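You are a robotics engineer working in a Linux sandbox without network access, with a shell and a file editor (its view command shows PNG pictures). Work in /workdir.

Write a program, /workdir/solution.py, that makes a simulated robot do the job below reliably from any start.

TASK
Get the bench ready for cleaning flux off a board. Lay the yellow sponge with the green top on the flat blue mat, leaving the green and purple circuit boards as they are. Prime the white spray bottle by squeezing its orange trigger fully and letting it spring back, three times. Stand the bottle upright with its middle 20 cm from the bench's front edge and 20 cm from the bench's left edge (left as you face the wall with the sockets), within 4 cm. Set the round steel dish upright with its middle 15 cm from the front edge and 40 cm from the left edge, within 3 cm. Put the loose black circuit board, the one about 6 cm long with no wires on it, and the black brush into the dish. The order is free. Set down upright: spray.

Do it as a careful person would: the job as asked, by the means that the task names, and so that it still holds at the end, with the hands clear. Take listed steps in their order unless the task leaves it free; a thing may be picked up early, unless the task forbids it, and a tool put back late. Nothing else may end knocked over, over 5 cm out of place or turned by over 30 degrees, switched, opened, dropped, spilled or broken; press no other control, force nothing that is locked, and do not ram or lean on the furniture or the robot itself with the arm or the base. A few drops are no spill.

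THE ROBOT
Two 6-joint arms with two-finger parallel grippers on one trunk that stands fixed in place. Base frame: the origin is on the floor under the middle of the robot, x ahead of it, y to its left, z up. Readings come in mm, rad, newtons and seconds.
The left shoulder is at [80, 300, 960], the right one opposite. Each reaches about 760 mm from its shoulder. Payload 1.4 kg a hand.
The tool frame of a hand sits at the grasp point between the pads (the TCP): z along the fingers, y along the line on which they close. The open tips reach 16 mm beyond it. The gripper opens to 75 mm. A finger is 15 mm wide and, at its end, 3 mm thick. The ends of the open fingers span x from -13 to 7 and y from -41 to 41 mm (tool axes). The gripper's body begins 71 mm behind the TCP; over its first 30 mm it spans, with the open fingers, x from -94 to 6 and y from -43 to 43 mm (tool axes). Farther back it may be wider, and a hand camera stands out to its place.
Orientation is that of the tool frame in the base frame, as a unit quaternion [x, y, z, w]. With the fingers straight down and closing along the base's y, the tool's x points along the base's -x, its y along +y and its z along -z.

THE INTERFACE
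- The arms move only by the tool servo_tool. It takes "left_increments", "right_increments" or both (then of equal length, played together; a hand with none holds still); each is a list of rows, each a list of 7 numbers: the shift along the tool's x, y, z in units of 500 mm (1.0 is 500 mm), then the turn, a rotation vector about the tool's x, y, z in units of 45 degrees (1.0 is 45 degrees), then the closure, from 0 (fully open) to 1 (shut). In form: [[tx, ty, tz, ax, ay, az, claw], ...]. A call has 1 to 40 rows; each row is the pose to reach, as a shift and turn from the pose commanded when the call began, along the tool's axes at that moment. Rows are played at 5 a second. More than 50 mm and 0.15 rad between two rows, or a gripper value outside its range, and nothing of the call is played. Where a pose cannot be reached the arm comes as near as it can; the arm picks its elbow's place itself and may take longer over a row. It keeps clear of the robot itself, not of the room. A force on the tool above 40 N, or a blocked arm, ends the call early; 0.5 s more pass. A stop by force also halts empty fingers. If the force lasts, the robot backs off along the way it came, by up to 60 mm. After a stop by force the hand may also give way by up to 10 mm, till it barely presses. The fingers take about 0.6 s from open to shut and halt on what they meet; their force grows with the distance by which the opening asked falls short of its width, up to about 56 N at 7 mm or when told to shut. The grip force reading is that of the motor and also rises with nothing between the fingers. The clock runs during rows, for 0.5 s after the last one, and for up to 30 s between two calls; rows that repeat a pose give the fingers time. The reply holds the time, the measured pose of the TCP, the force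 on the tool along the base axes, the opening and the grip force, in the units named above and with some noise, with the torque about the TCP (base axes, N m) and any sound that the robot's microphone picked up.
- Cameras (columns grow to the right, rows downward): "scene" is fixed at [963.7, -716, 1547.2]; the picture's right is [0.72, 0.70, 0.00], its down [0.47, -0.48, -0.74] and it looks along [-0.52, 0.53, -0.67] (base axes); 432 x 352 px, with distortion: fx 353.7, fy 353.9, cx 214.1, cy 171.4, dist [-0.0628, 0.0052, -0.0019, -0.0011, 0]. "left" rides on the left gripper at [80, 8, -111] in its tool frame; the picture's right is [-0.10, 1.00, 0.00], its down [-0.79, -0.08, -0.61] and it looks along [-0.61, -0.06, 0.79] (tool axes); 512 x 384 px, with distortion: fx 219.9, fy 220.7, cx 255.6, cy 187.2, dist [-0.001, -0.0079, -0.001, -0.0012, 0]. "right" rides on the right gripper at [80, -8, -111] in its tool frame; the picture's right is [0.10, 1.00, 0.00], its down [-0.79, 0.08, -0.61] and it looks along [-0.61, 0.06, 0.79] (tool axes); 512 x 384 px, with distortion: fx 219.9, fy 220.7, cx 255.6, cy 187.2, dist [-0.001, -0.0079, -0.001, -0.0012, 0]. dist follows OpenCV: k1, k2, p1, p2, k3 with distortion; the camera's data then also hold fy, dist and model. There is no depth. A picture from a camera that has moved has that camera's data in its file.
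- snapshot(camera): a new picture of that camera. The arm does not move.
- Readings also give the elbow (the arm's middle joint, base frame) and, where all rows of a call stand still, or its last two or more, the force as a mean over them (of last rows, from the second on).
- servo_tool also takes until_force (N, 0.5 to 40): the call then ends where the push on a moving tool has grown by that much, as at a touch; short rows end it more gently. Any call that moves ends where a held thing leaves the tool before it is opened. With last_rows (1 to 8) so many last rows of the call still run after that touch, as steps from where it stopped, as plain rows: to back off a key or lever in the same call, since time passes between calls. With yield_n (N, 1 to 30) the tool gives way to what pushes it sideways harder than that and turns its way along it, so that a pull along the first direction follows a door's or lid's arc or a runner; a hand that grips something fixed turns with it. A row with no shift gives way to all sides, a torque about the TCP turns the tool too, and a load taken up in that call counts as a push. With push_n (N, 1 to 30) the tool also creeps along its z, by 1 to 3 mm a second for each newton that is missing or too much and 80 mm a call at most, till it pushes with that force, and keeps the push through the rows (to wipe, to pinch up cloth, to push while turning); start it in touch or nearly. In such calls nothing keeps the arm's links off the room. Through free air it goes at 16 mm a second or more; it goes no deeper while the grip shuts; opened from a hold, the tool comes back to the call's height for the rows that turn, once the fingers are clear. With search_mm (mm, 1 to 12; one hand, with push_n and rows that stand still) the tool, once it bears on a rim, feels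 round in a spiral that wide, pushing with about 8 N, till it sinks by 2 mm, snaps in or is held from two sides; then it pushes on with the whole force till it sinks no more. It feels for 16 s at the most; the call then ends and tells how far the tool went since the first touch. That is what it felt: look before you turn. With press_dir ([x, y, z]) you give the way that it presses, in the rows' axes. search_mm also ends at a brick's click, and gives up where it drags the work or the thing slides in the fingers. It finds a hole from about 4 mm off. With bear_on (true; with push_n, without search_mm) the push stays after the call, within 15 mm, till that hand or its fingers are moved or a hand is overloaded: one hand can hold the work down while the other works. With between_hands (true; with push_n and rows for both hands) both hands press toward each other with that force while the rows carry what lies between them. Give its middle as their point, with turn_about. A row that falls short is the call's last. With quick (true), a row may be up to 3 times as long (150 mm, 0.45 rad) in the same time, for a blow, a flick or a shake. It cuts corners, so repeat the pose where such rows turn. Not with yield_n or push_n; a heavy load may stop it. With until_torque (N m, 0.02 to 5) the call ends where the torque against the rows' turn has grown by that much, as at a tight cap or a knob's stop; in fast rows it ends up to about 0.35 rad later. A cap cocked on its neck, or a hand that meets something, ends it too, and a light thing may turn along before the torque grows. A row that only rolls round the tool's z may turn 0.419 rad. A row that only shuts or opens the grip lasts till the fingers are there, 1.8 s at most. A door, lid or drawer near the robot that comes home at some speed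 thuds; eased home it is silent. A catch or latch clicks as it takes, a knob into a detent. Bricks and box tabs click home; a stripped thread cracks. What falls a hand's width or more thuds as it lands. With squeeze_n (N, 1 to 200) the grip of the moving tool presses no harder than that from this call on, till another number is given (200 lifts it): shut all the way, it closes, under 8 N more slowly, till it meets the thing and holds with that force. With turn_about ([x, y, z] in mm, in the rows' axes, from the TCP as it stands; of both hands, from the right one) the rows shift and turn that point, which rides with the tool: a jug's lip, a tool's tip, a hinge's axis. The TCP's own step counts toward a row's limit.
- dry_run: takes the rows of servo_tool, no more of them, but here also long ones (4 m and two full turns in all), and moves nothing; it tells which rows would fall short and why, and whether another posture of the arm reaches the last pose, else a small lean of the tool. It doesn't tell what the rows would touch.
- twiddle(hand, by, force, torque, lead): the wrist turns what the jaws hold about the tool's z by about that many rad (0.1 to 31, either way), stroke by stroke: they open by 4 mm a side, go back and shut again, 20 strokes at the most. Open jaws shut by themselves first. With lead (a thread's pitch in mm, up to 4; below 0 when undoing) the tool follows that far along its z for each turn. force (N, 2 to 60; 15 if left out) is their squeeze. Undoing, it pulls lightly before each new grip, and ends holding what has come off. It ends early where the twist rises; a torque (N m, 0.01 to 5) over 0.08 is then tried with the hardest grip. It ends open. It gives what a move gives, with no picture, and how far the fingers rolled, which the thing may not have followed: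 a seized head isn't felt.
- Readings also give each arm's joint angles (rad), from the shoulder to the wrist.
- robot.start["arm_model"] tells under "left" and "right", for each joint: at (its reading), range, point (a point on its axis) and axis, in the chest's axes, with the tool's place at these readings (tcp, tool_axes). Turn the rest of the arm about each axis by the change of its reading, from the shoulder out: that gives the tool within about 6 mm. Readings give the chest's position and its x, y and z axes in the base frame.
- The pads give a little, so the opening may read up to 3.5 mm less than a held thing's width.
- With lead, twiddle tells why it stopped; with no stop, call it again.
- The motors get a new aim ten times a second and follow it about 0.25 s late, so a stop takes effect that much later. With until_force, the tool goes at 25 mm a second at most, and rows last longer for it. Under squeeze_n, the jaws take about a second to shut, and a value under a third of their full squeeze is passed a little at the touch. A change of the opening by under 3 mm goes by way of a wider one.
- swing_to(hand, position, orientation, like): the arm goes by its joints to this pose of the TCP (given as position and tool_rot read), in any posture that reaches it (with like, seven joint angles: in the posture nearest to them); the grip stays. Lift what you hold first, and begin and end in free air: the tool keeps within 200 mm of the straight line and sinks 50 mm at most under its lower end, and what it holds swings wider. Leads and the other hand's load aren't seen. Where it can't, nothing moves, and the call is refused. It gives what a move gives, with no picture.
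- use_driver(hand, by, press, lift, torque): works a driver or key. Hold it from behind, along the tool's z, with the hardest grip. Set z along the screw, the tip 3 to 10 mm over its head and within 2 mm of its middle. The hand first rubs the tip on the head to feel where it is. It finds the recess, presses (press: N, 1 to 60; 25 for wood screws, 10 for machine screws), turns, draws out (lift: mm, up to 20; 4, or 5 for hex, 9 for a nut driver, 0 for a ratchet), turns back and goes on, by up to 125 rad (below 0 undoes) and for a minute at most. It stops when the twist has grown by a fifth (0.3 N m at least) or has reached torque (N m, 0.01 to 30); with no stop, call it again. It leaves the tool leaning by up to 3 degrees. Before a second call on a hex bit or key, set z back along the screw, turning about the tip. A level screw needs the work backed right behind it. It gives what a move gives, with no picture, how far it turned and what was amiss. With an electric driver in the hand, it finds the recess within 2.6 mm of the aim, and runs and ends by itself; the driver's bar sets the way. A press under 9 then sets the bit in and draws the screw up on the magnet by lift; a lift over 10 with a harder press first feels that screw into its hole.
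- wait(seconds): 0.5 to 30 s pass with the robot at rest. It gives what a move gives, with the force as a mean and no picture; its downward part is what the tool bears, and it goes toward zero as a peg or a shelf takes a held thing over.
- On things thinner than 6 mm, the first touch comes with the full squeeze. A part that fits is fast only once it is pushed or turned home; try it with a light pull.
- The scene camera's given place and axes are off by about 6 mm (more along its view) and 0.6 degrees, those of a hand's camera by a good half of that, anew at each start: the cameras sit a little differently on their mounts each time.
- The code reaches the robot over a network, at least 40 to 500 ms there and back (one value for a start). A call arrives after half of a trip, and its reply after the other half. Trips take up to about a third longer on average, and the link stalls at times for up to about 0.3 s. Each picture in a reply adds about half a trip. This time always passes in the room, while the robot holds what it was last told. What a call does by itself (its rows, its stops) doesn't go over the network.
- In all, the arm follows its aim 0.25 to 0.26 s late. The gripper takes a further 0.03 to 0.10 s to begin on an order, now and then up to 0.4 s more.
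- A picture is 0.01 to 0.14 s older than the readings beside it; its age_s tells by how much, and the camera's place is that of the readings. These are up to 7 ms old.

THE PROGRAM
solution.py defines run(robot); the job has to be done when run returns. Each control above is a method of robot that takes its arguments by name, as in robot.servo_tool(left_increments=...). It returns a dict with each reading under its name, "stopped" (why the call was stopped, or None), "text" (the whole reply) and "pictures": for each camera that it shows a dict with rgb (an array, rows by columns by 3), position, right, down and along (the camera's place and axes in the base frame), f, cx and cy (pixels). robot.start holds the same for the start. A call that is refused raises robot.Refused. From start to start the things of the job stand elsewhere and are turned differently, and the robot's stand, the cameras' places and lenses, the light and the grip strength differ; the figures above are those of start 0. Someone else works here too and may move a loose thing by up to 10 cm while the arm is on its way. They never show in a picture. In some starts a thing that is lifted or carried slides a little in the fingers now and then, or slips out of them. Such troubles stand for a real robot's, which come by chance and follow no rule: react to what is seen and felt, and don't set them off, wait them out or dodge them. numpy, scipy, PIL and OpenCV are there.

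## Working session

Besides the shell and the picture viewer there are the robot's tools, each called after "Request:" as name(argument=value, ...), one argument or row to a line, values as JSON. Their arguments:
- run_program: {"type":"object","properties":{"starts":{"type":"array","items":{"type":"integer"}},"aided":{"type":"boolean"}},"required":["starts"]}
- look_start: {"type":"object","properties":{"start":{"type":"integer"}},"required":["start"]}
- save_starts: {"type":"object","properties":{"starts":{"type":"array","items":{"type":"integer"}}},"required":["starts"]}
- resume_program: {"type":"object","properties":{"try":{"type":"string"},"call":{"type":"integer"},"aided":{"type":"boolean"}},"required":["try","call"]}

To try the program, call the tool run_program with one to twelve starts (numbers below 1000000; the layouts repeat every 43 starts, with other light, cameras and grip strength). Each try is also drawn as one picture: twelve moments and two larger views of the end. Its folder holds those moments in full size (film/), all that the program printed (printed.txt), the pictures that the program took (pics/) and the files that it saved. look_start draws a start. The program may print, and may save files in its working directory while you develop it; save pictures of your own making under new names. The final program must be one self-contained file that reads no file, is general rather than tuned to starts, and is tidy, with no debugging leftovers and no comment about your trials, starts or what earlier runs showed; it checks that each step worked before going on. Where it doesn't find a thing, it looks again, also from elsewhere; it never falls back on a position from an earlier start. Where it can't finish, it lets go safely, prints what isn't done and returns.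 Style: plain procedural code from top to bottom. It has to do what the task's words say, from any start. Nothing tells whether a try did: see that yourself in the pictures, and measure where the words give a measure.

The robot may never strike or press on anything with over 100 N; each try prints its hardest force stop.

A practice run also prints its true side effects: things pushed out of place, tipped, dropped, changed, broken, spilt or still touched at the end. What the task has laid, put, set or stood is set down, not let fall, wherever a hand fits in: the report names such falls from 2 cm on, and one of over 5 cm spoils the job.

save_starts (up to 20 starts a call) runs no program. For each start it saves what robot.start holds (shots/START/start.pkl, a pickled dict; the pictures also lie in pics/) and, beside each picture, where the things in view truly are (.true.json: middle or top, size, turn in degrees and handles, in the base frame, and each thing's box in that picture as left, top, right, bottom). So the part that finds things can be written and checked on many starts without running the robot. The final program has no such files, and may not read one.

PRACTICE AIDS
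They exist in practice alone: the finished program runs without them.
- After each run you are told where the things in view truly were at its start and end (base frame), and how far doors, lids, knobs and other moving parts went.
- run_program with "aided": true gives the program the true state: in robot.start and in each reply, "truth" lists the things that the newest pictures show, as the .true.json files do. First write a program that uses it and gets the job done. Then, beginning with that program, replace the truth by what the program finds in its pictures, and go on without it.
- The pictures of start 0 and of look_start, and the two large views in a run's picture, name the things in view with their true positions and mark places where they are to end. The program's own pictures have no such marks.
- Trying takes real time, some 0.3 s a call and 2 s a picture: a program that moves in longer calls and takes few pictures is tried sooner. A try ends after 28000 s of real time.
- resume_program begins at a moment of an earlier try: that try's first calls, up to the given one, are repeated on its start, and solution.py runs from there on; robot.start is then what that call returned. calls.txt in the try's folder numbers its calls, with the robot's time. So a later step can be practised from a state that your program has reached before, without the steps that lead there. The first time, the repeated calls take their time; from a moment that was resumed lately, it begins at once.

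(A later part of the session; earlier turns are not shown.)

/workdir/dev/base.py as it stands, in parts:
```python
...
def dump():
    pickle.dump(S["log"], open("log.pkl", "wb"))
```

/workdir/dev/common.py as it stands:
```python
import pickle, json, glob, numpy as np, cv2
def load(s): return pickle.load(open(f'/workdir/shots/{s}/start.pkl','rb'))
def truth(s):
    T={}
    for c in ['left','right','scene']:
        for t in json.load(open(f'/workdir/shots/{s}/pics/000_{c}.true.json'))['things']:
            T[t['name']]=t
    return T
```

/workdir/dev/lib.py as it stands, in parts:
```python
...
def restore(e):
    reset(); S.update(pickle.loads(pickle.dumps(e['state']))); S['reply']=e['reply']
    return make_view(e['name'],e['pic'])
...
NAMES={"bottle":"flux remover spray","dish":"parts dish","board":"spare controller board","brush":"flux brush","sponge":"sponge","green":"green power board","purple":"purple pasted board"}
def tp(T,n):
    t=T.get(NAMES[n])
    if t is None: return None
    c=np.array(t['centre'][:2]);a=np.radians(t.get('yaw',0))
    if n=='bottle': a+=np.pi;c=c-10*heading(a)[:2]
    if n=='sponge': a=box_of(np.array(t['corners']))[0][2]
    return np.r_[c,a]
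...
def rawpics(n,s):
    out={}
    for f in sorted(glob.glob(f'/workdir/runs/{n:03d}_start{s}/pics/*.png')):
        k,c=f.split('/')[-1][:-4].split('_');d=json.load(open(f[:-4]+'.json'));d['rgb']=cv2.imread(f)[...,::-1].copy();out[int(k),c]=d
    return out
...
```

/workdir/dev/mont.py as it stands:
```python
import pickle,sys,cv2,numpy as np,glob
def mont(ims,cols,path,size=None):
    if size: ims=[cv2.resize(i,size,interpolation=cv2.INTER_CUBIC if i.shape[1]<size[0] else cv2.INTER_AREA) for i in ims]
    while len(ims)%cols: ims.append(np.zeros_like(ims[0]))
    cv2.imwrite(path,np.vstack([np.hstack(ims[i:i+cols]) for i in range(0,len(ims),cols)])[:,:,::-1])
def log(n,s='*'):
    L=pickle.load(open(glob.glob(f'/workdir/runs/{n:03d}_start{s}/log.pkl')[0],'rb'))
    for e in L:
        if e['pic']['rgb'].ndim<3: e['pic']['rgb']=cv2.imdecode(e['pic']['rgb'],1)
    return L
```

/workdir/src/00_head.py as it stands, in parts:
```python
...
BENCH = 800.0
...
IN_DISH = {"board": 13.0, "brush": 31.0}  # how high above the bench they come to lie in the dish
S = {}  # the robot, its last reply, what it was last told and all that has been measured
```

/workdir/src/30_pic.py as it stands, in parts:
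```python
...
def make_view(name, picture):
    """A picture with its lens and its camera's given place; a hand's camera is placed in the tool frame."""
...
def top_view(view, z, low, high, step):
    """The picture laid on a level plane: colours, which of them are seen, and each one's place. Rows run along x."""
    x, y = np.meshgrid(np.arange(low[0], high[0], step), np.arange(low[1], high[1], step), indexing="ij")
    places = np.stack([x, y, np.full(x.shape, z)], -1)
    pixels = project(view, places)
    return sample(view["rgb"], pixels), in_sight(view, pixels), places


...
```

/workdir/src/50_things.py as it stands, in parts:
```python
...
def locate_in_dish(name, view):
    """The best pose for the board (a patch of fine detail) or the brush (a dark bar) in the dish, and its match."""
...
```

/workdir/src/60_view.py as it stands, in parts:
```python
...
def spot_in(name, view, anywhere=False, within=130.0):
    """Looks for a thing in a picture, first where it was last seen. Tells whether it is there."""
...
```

```bash
cd /workdir/dev; cat > k6.py <<'EOF'
# true jumps of things between looks while no hand holds them
from lib import *
for d in sorted(glob.glob('/workdir/runs/0*_start*/log.pkl')):
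    r,s=d.split('/')[-2].split('_start');r,s=int(r),int(s)
    if r<13: continue
    last={}
    for e in log(r,s):
        T={t['name']:t for t in e['truth'] or []}
        for n in NAMES:
            p=tp(T,n)
            if p is None: continue
            if n in last and e['tag'] and (e['tag'].startswith('hover') or e['tag'] in('cal','search','inside')) and np.linalg.norm((p-last[n])[:2])>15: print(r,s,n,e['tag'],last[n].round(1),(p-last[n]).round(1))
            last[n]=p
EOF
timeout 500 python3 k6.py; grep -c . st0.txt; grep FAIL st0.txt | cut -c1-330
```

```text
16 14 dish hover 0.6 board [482.    6.   -2.2] [-23. -96.   0.]
16 28 board hover 0.6 board [ 569.  -273.     0.5] [  0. -77.   0.]
21 22 dish hover 0.6 dish [ 518.  -238.     0.8] [19. 54. -0.]
21 6 dish hover 0.6 sponge [ 438.  -185.    -3.1] [-17. -62.   0.]
27 430 dish hover 0.6 dish [ 473.  -199.     2.4] [64.  39.   0.1]
83
FAIL n4 13 [380 400] brush | spo l c5.0 t0.8 l0.0 w64 h29 cov0.77 | bot l c1.5 t1.0 l0.0 w22 h33 | P l0.0 | dis r c0.0 t0.3 l0.3 w3 h30 | boa r c0.8 t0.6 l0.0 w29 h58 {'brush': [671.9, -317.6, -1.6]}['brush']
```

```bash
cd /workdir/dev; cat > k7.py <<'EOF'
# in-dish views of all logs, with truth
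from lib import *
out=[]
for d in sorted(glob.glob('/workdir/runs/0*_start*/log.pkl')):
    r,s=d.split('/')[-2].split('_start');r,s=int(r),int(s)
    if r<21: continue
    T={}
    for i,e in enumerate(log(r,s)):
        T.update({t['name']:t for t in e['truth'] or []})
        if e['name']!='scene' and e['tag'] in('inside','left dish','left board','left brush') and 'dish' in e['state']['things']:
            v=restore(e);dd=tp(T,'dish')
            ins={n:bool(np.linalg.norm((tp(T,n)-dd)[:2])<58) for n in IN_DISH}
            out.append((r,s,i,e['tag'],ins,{n:round(float(locate_in_dish(n,v)[1]),2) for n in IN_DISH}))
pickle.dump(out,open('indish.pkl','wb'))
for n in IN_DISH:
    for tag in ('inside','left dish','left board','left brush'):
        for val in (True,False):
            x=sorted(o[5][n] for o in out if o[3]==tag and o[4][n]==val)
            if x: print(n,tag,val,len(x),x[:8] if val else x[-8:])
EOF
timeout 570 python3 k7.py
```

```text
board inside True 109 [0.86, 0.86, 0.87, 0.87, 0.87, 0.88, 0.88, 0.88]
board left dish False 53 [0.3, 0.3, 0.3, 0.31, 0.33, 0.34, 0.42, 0.44]
board left board True 51 [0.88, 0.88, 0.88, 0.89, 0.89, 0.9, 0.9, 0.91]
board left brush True 52 [0.32, 0.88, 0.89, 0.89, 0.9, 0.9, 0.91, 0.91]
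brush inside True 54 [0.45, 0.6, 0.65, 0.66, 0.68, 0.73, 0.76, 0.78]
brush inside False 55 [0.43, 0.43, 0.45, 0.46, 0.46, 0.47, 0.49, 0.51]
brush left dish False 53 [0.3, 0.3, 0.3, 0.3, 0.32, 0.32, 0.34, 0.34]
brush left board False 51 [0.44, 0.44, 0.45, 0.45, 0.46, 0.46, 0.47, 0.48]
brush left brush True 51 [0.58, 0.76, 0.78, 0.79, 0.86, 0.86, 0.88, 0.89]
brush left brush False 1 [0.06]
```

```bash
cd /workdir/dev; cat > k8.py <<'EOF'
from lib import *
out=pickle.load(open('indish.pkl','rb'));data=[];cache={}
for o in out:
    if cache.get('k')!=o[:2]: cache={'k':o[:2],'L':log(*o[:2])}
    e=cache['L'][o[2]];v=restore(e);m=S['things']['dish'][:2]
    rgb,seen,_=top_view(v,BENCH+IN_DISH['brush']+9,m-90,m+90,1.0)
    data.append((o[:4],o[4]['brush'],o[5]['brush'],rgb,seen))
S.update(pickle.load(open('s37.pkl','rb')));P=rawpics(29,37)
for k in (218,243,245,247,257,259,273,285,300):
    v=make_view('right',P[k,'right']);spot_in('dish',v,within=36);m=S['things']['dish'][:2]
    rgb,seen,_=top_view(v,BENCH+IN_DISH['brush']+9,m-90,m+90,1.0)
    data.append(((29,37,k,'inside'),k>220,round(float(locate_in_dish('brush',v)[1]),2),rgb,seen))
pickle.dump(data,open('tops.pkl','wb'))
T=sorted([d for d in data if d[1]],key=lambda d:d[2])[:16];F=sorted([d for d in data if not d[1]],key=lambda d:-d[2])[:8]
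ims=[]
for d in T+F:
    im=cv2.resize(np.clip(d[3]*1.3*(0.3+0.7*d[4][...,None]),0,255).astype(np.uint8),None,fx=1.1,fy=1.1);cv2.putText(im,f'{d[0][1]} {d[2]}',(2,14),0,0.5,(255,0,0));ims.append(im)
cv2.imwrite('a.png',np.vstack([np.hstack(ims[i:i+8]) for i in range(0,24,8)])[...,::-1])
EOF
timeout 570 python3 k8.py
```

```text
(no output)
```

View /workdir/dev/a.png

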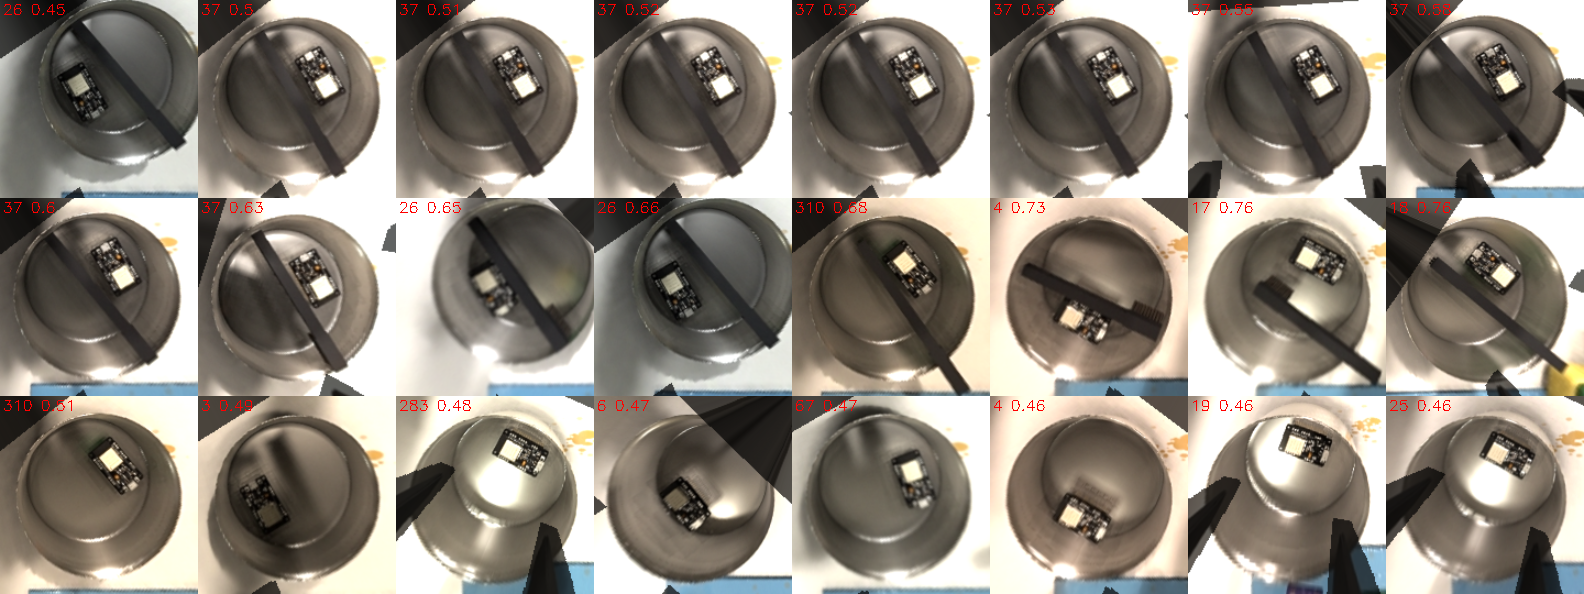

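```bash
cd /workdir; ls; wc -l src/*; grep FAIL dev/st0.txt; wc -l dev/st0.txt; cat dev/final.sh; cat dev/mk.sh
```

```text
__pycache__
dev
pics
runs
shots
solution.py
src
start0
   19 src/00_head.py
  123 src/10_kin.py
  249 src/20_move.py
  168 src/30_pic.py
  219 src/40_bench.py
  266 src/50_things.py
  117 src/60_view.py
  294 src/70_plan.py
  230 src/80_do.py
  125 src/90_main.py
 1810 total
FAIL n4 13 [380 400] brush | spo l c5.0 t0.8 l0.0 w64 h29 cov0.77 | bot l c1.5 t1.0 l0.0 w22 h33 | P l0.0 | dis r c0.0 t0.3 l0.3 w3 h30 | boa r c0.8 t0.6 l0.0 w29 h58 {'brush': [671.9, -317.6, -1.6]}['brush']
127 dev/st0.txt
cd /workdir; cat src/[0-9]*.py | grep -v '# debug$' | python3 -c "import sys;print(sys.stdin.read().rstrip())" > solution.py; python3 -m py_compile solution.py; wc solution.py
cd /workdir; cat src/[0-9]*.py dev/aid.py "$@" > solution.py; python3 -m py_compile solution.py
```

```bash
cd /workdir; cat src/00_head* src/10_kin* src/20_move*
```

```text
"""Gets the bench ready for cleaning flux off a board. Lengths are in mm and angles in rad, in the base frame."""
import cv2
import numpy as np
from scipy.ndimage import map_coordinates
from scipy.optimize import least_squares, minimize
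from scipy.spatial.transform import Rotation

BENCH = 800.0
MAT_SIZE, MAT_TOP = np.array([260.0, 140.0]), BENCH + 4

# The room that each thing takes, as upright boxes with round corners: place along it, half length, half width, rounding, height.
SHAPES = {"bottle": [(0, 15, 0, 27, 140), (10, 35, 0, 17, 227)], "dish": [(0, 0, 0, 75, 43)], "sponge": [(0, 40, 25, 7, 35)],
          "board": [(0, 26, 14.5, 0, 13)], "brush": [(0, 68, 6, 0, 21)], "green": [(0, 35, 23, 0, 16)], "purple": [(0, 22, 16, 0, 8)]}
MOVABLE = ["bottle", "sponge", "dish", "board", "brush"]
IN_DISH = {"board": 13.0, "brush": 31.0}  # how high above the bench they come to lie in the dish

S = {}  # the robot, its last reply, what it was last told and all that has been measured


# ---------------------------------------------------------------- the arms

SIDE = {"left": -1.0, "right": 1.0}
Q_LOW = np.array([-2.583, -1.536, 0.035, -1.536, 0.035, -2.059])
Q_HIGH = np.array([3.019, 2.059, 3.054, 1.536, 3.107, 2.059])
UPPER_ARM, FOREARM, FOREARM_BEND = 264.0, np.hypot(245.0, 60.0), np.arctan2(60.0, 245.0)
WRIST = 74.0
TOOL = np.array([44.0, 0.0, 166.3])
DOWN = np.diag([-1.0, 1.0, -1.0])
UP = np.array([0.0, 0.0, 1.0])
OPEN = 75.0
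FINGERTIPS = np.array([[6.0, -39.0, 16.0], [6.0, 39.0, 16.0]])
HAND_OUTLINE = [np.array([[6, 37 * s, 16], [6, 41 * s, 16], [8, 60 * s, -55], [8, 63 * s, -74], [-45, 60 * s, -85], [-60, 35 * s, -71]], float)
                for s in (-1, 1)] + [np.array([[8, -60, -68], [8, 60, -68], [-30, 50, -140], [-30, -50, -140]], float)]

# What sets an arm apart from its readings: joint zeros, shift and tilt of its foot, turn and shift of its camera.
ARM_MEAN = np.array([0, 0.022, 0, 0.01, 0, 0, 0, 0, 0, 0, -0.02, 0, 0, 0, 0, 0, 0, 0])
ARM_SPREAD = np.array([0.012, 0.015, 0.015, 0.035, 0.035, 0.04, 8, 6, 4, 0.007, 0.007, 0.007] + [0.005] * 3 + [2.5] * 3)


def turn(axis, angle):
    """Rotation matrix (or a stack of them) about the base's x, y or z."""
    c, s = np.cos(angle), np.sin(angle)
    i, j = (axis + 1) % 3, (axis + 2) % 3
    R = np.zeros(np.shape(angle) + (3, 3))
    R[..., axis, axis], R[..., i, i], R[..., j, j], R[..., i, j], R[..., j, i] = 1, c, c, -s, s
    return R


def spin(vector):
    return Rotation.from_rotvec(vector).as_matrix()


def heading(angle):
    return turn(2, angle)[..., 0]


def grid(*ranges):
    """All combinations of the given values, as one array for each range."""
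    return [values.ravel() for values in np.meshgrid(*ranges, indexing="ij")]


def wrap(angle, period=2 * np.pi):
    return (angle + period / 2) % period - period / 2


def aim(azimuth, tilt, roll=0.0):
    """Tool axes with the fingers leaning from straight down toward the azimuth."""
    return turn(2, azimuth) @ turn(1, -tilt) @ DOWN @ turn(2, roll)


def foot(hand):
    return np.array([60.0, -300.0 * SIDE[hand], 960.0])


def chain(hand, q):
    """TCP, tool axes and points along the arm, for one set of joint angles or for many."""
    q, s = np.asarray(q), SIDE[hand]
    plane = turn(2, s * q[..., 0])
    forearm = q[..., 1] + q[..., 2]
    elbow = foot(hand) + 20.0 * plane[..., 0] + UPPER_ARM * (plane @ turn(1, q[..., 1]))[..., 2]
    knuckle = elbow + FOREARM * (plane @ turn(1, forearm - FOREARM_BEND))[..., 2]
    link = plane @ turn(1, forearm + q[..., 3] - np.pi)
    wrist = knuckle - WRIST * link[..., 2]
    R = link @ turn(0, -s * (q[..., 4] - np.pi / 2)) @ turn(2, -s * q[..., 5]) @ DOWN
    points = [wrist, wrist + 48 * link[..., 0], (wrist + knuckle) / 2] + [knuckle + (elbow - knuckle) * k / 5 for k in range(6)]
    return wrist + R @ TOOL, R, np.stack(points, -2)


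def sag(q):
    """How far the wrist gives under the weight of the hand."""
    bend = np.zeros(np.shape(q))
    bend[..., 3] = -0.01 * np.sin(q[..., 1] + q[..., 2] + q[..., 3] - np.pi)
    return bend


def true_chain(hand, q, arm=None):
    """As chain, with the arm's measured errors put in."""
    arm = S["arm"][hand] if arm is None else arm
    p, R, points = chain(hand, np.asarray(q) + arm[:6] + sag(np.asarray(q)))
    tilt, origin = spin(arm[9:12]), foot(hand)
    return (p - origin) @ tilt.T + origin + arm[6:9], tilt @ R, (points - origin) @ tilt.T + origin + arm[6:9]


def angles(hand, p, R):
    """The inverse of chain, and by how much the arm could still stretch."""
    s = SIDE[hand]
    w = p - foot(hand) - R @ TOOL
    azimuth = np.arctan2(w[..., 1], w[..., 0])
    M = turn(2, -azimuth) @ R @ DOWN
    pitch = np.arctan2(M[..., 0, 2], M[..., 2, 2])
    r, z = np.hypot(w[..., 0], w[..., 1]) - 20.0 + WRIST * np.sin(pitch), w[..., 2] + WRIST * np.cos(pitch)
    span = np.hypot(r, z)
    bend = np.arccos(np.clip((span ** 2 - UPPER_ARM ** 2 - FOREARM ** 2) / (2 * UPPER_ARM * FOREARM), -1, 1))
    shoulder = np.arctan2(r, z) - np.arctan2(FOREARM * np.sin(bend), UPPER_ARM + FOREARM * np.cos(bend))
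    elbow = bend + FOREARM_BEND
    q = [s * azimuth, shoulder, elbow, pitch + np.pi - shoulder - elbow,
         np.pi / 2 + s * np.arcsin(np.clip(M[..., 1, 2], -1, 1)), -s * np.arctan2(M[..., 1, 0], M[..., 1, 1])]
    return np.stack(q, -1), UPPER_ARM + FOREARM - span


def solve(hand, p, R):
    """Joint readings that put the real hand at a pose, and the room that the arm has left there (below 0: none)."""
    arm = S["arm"][hand]
    tilt = spin(arm[9:12])
    q, stretch = angles(hand, foot(hand) + (p - foot(hand) - arm[6:9]) @ tilt, tilt.T @ R)
    q = q - arm[:6] - sag(q)
    return q, np.minimum(stretch, 150 * np.minimum(q - Q_LOW, Q_HIGH - q).min(-1))


def cramped(q):
    """Whether the arm is folded so far that it comes close to itself."""
    return (q[..., 1] < -0.55) | (q[..., 2] > 2.85)


def joints(hand):
    return np.delete(np.array(S["reply"][hand + "_joint angles"], float), 2)


def hand_pose(hand):
    return true_chain(hand, joints(hand))[:2]


# ---------------------------------------------------------------- moving

# By how much each joint trails its command; how much more for each mm of lever; how far it gives for each mm of the bottle's lever.
FRICTION = np.array([2.5, 1.0, 7.0, 3.8, 4.2, 4.6]) * 1e-3
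FRICTION_BY_LEVER = np.array([0, 2.4, 0, 1.9, 3.0, 0]) * 1e-5
GIVE = np.array([0, 6.5, 7.4, 52, 50, 50]) * 1e-5


def hand_balls(width):
    """The hand as balls (x, y, z, radius) in the tool frame."""
    balls = [(x, y, -88, 22) for x in (-12, -44, -76) for y in (-28, 0, 28)]
    balls += [(-44, 0, -125, 36), (82, 0, -115, 19), (45, 0, -125, 12), (10, 0, -135, 12)]
    for s in (-1, 1):
        y = s * width / 2
        balls += [(3, y + 2 * s, 12, 4), (-4, y + 2 * s, 12, 4), (1, y + 3 * s, 2, 5), (-13, y + 3 * s, 2, 5),
                  (-2, y + 3 * s, -11, 8), (-22, y + 3 * s, -12, 8), (-6, y + 7 * s, -30, 12), (-36, y + 7 * s, -29, 12),
                  (-8, y + 11 * s, -58, 18), (-38, y + 9 * s, -55, 18), (-58, y + 9 * s, -45, 13), (-76, y + 9 * s, -62, 20)]
    return np.array(balls, float)


def outside(points, pose, shape):
    """How far points lie outside a rounded box, seen from above."""
    along, half_length, half_width, rounding = shape[:4]
    local = np.abs((points[..., :2] - pose[:2]) @ turn(2, pose[2])[:2, :2] - [along, 0]) - [half_length, half_width]
    return np.linalg.norm(np.maximum(local, 0), axis=-1) + np.minimum(local.max(-1), 0) - rounding


def in_dish(name):
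    things = S["things"]
    return name in IN_DISH and name in things and "dish" in things and np.linalg.norm((things[name] - things["dish"])[:2]) < 58


def contents():
    return [name for name in IN_DISH if in_dish(name)]


def gaps(points, but=None, ground=True):
    """Distance of points from the things, the bench, the tools along its back and the robot's own plate."""
    z = points[..., 2]
    gap = np.maximum(points[..., 0] - 165, z - 915)
    if ground:
        gap = np.minimum(gap, z - BENCH)
    if "bench" in S:
        back = (points[..., :2] - S["bench"][:2]) @ heading(S["bench"][2])[:2]
        gap = np.minimum(gap, np.maximum(435 - back, z - BENCH - 55))
        if "bottle" not in S["seen"]:  # it may stand anywhere
            gap = np.minimum(gap, np.maximum(30 - back, z - BENCH - 227))
    for name, pose in S["things"].items():
        for shape in SHAPES[name] if name != but and not (but == "dish" and in_dish(name)) else []:
            out, up = outside(points, pose, shape), z - BENCH - shape[4] - (IN_DISH[name] if in_dish(name) else 0)
            if name == "dish" and but in IN_DISH:
                out = np.abs(out + 2) - 2
            gap = np.minimum(gap, np.hypot(np.maximum(out, 0), np.maximum(up, 0)) + np.minimum(np.maximum(out, up), 0))
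    return gap


def clearance(hand, q, width=OPEN, at=None):
    """The least distance of arm and hand from everything else; at a thing, its fingers may come down to the bench."""
    p, R, arm = true_chain(hand, q)
    balls = hand_balls(width)
    points = p[..., None, :] + balls[:, :3] @ np.swapaxes(R, -1, -2)
    gap = np.minimum(gaps(points, at, False), points[..., 2] - BENCH + 50.0 * (balls[:, 2] > -40) * (at is not None)) - balls[:, 3]
    return np.minimum(gap.min(-1), gaps(arm).min(-1) - 42)


def route(hand, start, goal, margin):
    """Joint angles to pass through so that the arm keeps clear of things, or None."""
    ends = clearance(hand, np.array([start, goal]))

    def free(a, b):
        q = np.linspace(a, b, int(np.abs(b - a).max() / 0.03) + 2)
        need = np.minimum(ends[0] - 1 + 100 * np.abs(q - start).max(1), ends[1] - 1 + 100 * np.abs(q - goal).max(1))
        return (clearance(hand, q) >= np.minimum(need, margin)).all()

    if free(start, goal):
        return [start, goal]
    rng = np.random.default_rng(0)
    low, high = np.maximum(Q_LOW + 0.05, [-1.3, -0.55, 0.5, -2, 0, -3]), np.minimum(Q_HIGH - 0.05, [1.3, 3, 2.4, 2, 4, 3])
    trees = [[[start]], [[goal]]]
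    for k in range(4000):
        mine, other = trees[k % 2], trees[1 - k % 2]
        branch = mine[rng.integers(len(mine))]
        q = np.clip(branch[-1] + rng.normal(0, rng.choice([0.1, 0.3]), 6), low, high)
        if not free(branch[-1], q):
            continue
        mine.append(branch + [q])
        near = min(other, key=lambda path: np.abs(path[-1] - q).sum())
        if free(q, near[-1]):
            whole = mine[-1] + near[::-1] if k % 2 == 0 else near + mine[-1][::-1]
            way, i = [start], 0
            while i < len(whole) - 1:
                i = next(j for j in range(len(whole) - 1, i, -1) if j == i + 1 or free(whole[i], whole[j]))
                way.append(whole[i])
            return way
    return None


def levers(hand, q, point):
    """The lever that a weight at this point of the tool frame has on each joint."""
    p, R, _ = chain(hand, q + np.vstack([np.zeros(6), 1e-3 * np.eye(6)]))
    z = (p + R @ point)[:, 2]
    return (z[0] - z[1:]) / 1e-3


def friction(hand, q):
    return FRICTION + FRICTION_BY_LEVER * np.abs(levers(hand, q, np.zeros(3)))


def command(hand, eased=False):
    """The joint angles to ask for so that the soft arm comes to its aim; eased, so that it just stays there."""
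    state = S[hand]
    q, lever = state["aim"], levers(hand, state["aim"], state["load at"])
    lead = np.where(eased & (np.abs(lever) > 60), 0.8 * np.sign(lever), state["lead"])
    return q + lead * friction(hand, q) + state["trim"] - state["load"] * GIVE * lever


def follow(hand, path, load=None, pace=49.0, **options):
    """Plays joint angles as rows. The load (in bottles) that the hand bears changes evenly on the way. Tells whether they all ran."""
    state = S[hand]
    loads = np.linspace(state["load"], state["load"] if load is None else load, len(path) + 1)[1:]
    for first in range(0, len(path), 30):
        p0, R0 = state["told"]
        poses = [state["told"]]
        for q, borne in zip(path[first:first + 30], loads[first:]):
            state["trim"] = state["trim"] * (borne / state["load"] if borne < state["load"] else 1.0)
            state.update(lead=np.clip(state["lead"] + 2 * (q - state["aim"]) / friction(hand, q), -1, 1), aim=q, load=borne)
            poses += between(poses[-1], chain(hand, command(hand))[:2], pace, pace / 331)
        if Rotation.from_matrix(poses[-1][1].T @ chain(hand, state["aim"])[1]).magnitude() > 0.15:
            poses += between(poses[-1], chain(hand, command(hand, True))[:2], 49, 0.148)  # far from its command, it counts as blocked
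        rows = [[*(R0.T @ (p - p0) / 500).tolist(), *(Rotation.from_matrix(R0.T @ R).as_rotvec() * 4 / np.pi).tolist(), state["grip"]]
                for p, R in poses[1:41]]
        try:
            S["reply"] = S["robot"].servo_tool(**{hand + "_increments": rows}, **options)
        except S["robot"].Refused:
            go_on_from(hand, joints(hand))
            return False
        state["told"] = poses[len(rows)]
        if S["reply"]["stopped"]:
            report("stopped:", S["reply"]["stopped"])  # debug
            hanging = state["load"] and "blocked" in S["reply"]["stopped"]
            go_on_from(hand, state["aim"] if hanging else joints(hand))
            state["load"] *= "left the tool" not in S["reply"]["stopped"]
            return False
    return True


def go_on_from(hand, q):
    S[hand].update(aim=q, told=chain(hand, q)[:2], lead=np.zeros(6), trim=np.zeros(6))


def swing(hand, q):
    """Commands a pose close by outright, so that the steps which follow start from a known one."""
    p, R, _ = chain(hand, q)
    try:
        S["reply"] = S["robot"].swing_to(hand=hand, position=p.tolist(), orientation=Rotation.from_matrix(R).as_quat().tolist(),
                                         like=np.insert(q, 2, 0).tolist())
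    except S["robot"].Refused:
        q = joints(hand)
    go_on_from(hand, q)


def between(a, b, step, turn_step):
    """Poses on the straight way from a to b, without a."""
    twist = Rotation.from_matrix(a[1].T @ b[1]).as_rotvec()
    count = int(max(np.linalg.norm(b[0] - a[0]) / step, np.linalg.norm(twist) / turn_step)) + 1
    return [(a[0] + (b[0] - a[0]) * k / count, a[1] @ spin(twist * k / count)) for k in range(1, count + 1)]


def aimed(hand):
    return true_chain(hand, S[hand]["aim"])[:2]


def straight(hand, p, R=None, step=20.0, **options):
    """Moves the real hand along a straight line."""
    now = aimed(hand)
    path = [solve(hand, *pose)[0] for pose in between(now, (p, now[1] if R is None else R), step, step / 250)]
    return follow(hand, path + path[-1:], **options)


def joint_path(hand, way, step):
    path = []
    for a, b in zip(way, way[1:]):
        p, R, _ = chain(hand, np.linspace(a, b, 21))
        turned = Rotation.from_matrix(np.swapaxes(R[:-1], 1, 2) @ R[1:]).magnitude()
        count = int(20 * max(np.linalg.norm(np.diff(p, axis=0), axis=1).max(), 330 * turned.max()) / step) + 1
        path += list(np.linspace(a, b, count + 1)[1:]) + [b]
    return path


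def travel(hand, q):
    """Takes the empty hand to these joint angles, round whatever stands in the way."""
    way = route(hand, S[hand]["aim"], q, 45.0) or route(hand, S[hand]["aim"], q, 15.0)
    if way is None:
        return False
    S[hand]["trim"] = np.zeros(6)
    if not follow(hand, joint_path(hand, way, 36.0) + [q]):
        return False
    if np.abs(joints(hand) - q).max() > 0.05:
        swing(hand, q)
    return np.abs(joints(hand) - q).max() < 0.08


def settle(hand, within=1.5, tries=4):
    """Adds to the command until the soft joints have brought the hand where it is aimed."""
    state = S[hand]
    for _ in range(tries):
        (p, R), (wanted_p, wanted_R) = hand_pose(hand), aimed(hand)
        if np.linalg.norm(p - wanted_p) < within and Rotation.from_matrix(R.T @ wanted_R).magnitude() < within / 80:
            break
        off = state["aim"] - joints(hand)
        off *= (np.abs(off) > 0.0015) & (not S["reply"]["stopped"])  # after a stop the arm sags until it is told again
        state["trim"] = np.clip(state["trim"] + np.where(off * state["lead"] < 0, 0.4, 0.75) * off, -0.07, 0.07)
        state["lead"] = np.where(off != 0, np.sign(off), state["lead"])
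        follow(hand, [state["aim"]] * 2, pace=6.0)


def set_grip(hand, width, rows=4, **options):
    """Asks for an opening, with the arm at rest, and gives the opening that is reached."""
    S[hand]["grip"] = float(np.clip(1 - width / OPEN, 0, 1))
    follow(hand, [S[hand]["aim"]] * rows, **options)
    return S["reply"][hand + "_grip_width"]


def open_to(hand, width):
    """Opens the fingers and waits until they are there."""
    for _ in range(3):
        if set_grip(hand, width, 3) > width - 1.5:
            break
        report("slow to open", width, S["reply"][hand + "_grip_width"])  # debug


def park(hand):
    """Folds the arm away to its own side, clear of the bench and of the scene camera's view."""
    s = SIDE[hand]
    q = angles(hand, np.array([200.0, -s * 420, 1060]), aim(-s * 0.7, 0.35))[0]
    return np.abs(joints(hand) - q).max() < 0.05 or travel(hand, q)


def begin(robot):
    S.clear()
    S.update({"robot": robot, "reply": robot.start, "arm": {hand: ARM_MEAN.copy() for hand in SIDE}, "scene": np.zeros(6),
              "eye": np.array(robot.start["pictures"]["scene"]["position"], float), "mount": {}, "things": {}, "seen": set(),
              "seen close": set(), "doubt": set(), "empty": [], "calibrated": False, "squeezes": 0, "misses": [], "detours": {}, "urgent": None})
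    for hand in SIDE:
        S[hand] = {"grip": 0.0, "load": 0.0, "load at": np.zeros(3)}
        go_on_from(hand, joints(hand))
        make_view(hand, robot.start["pictures"][hand])
```

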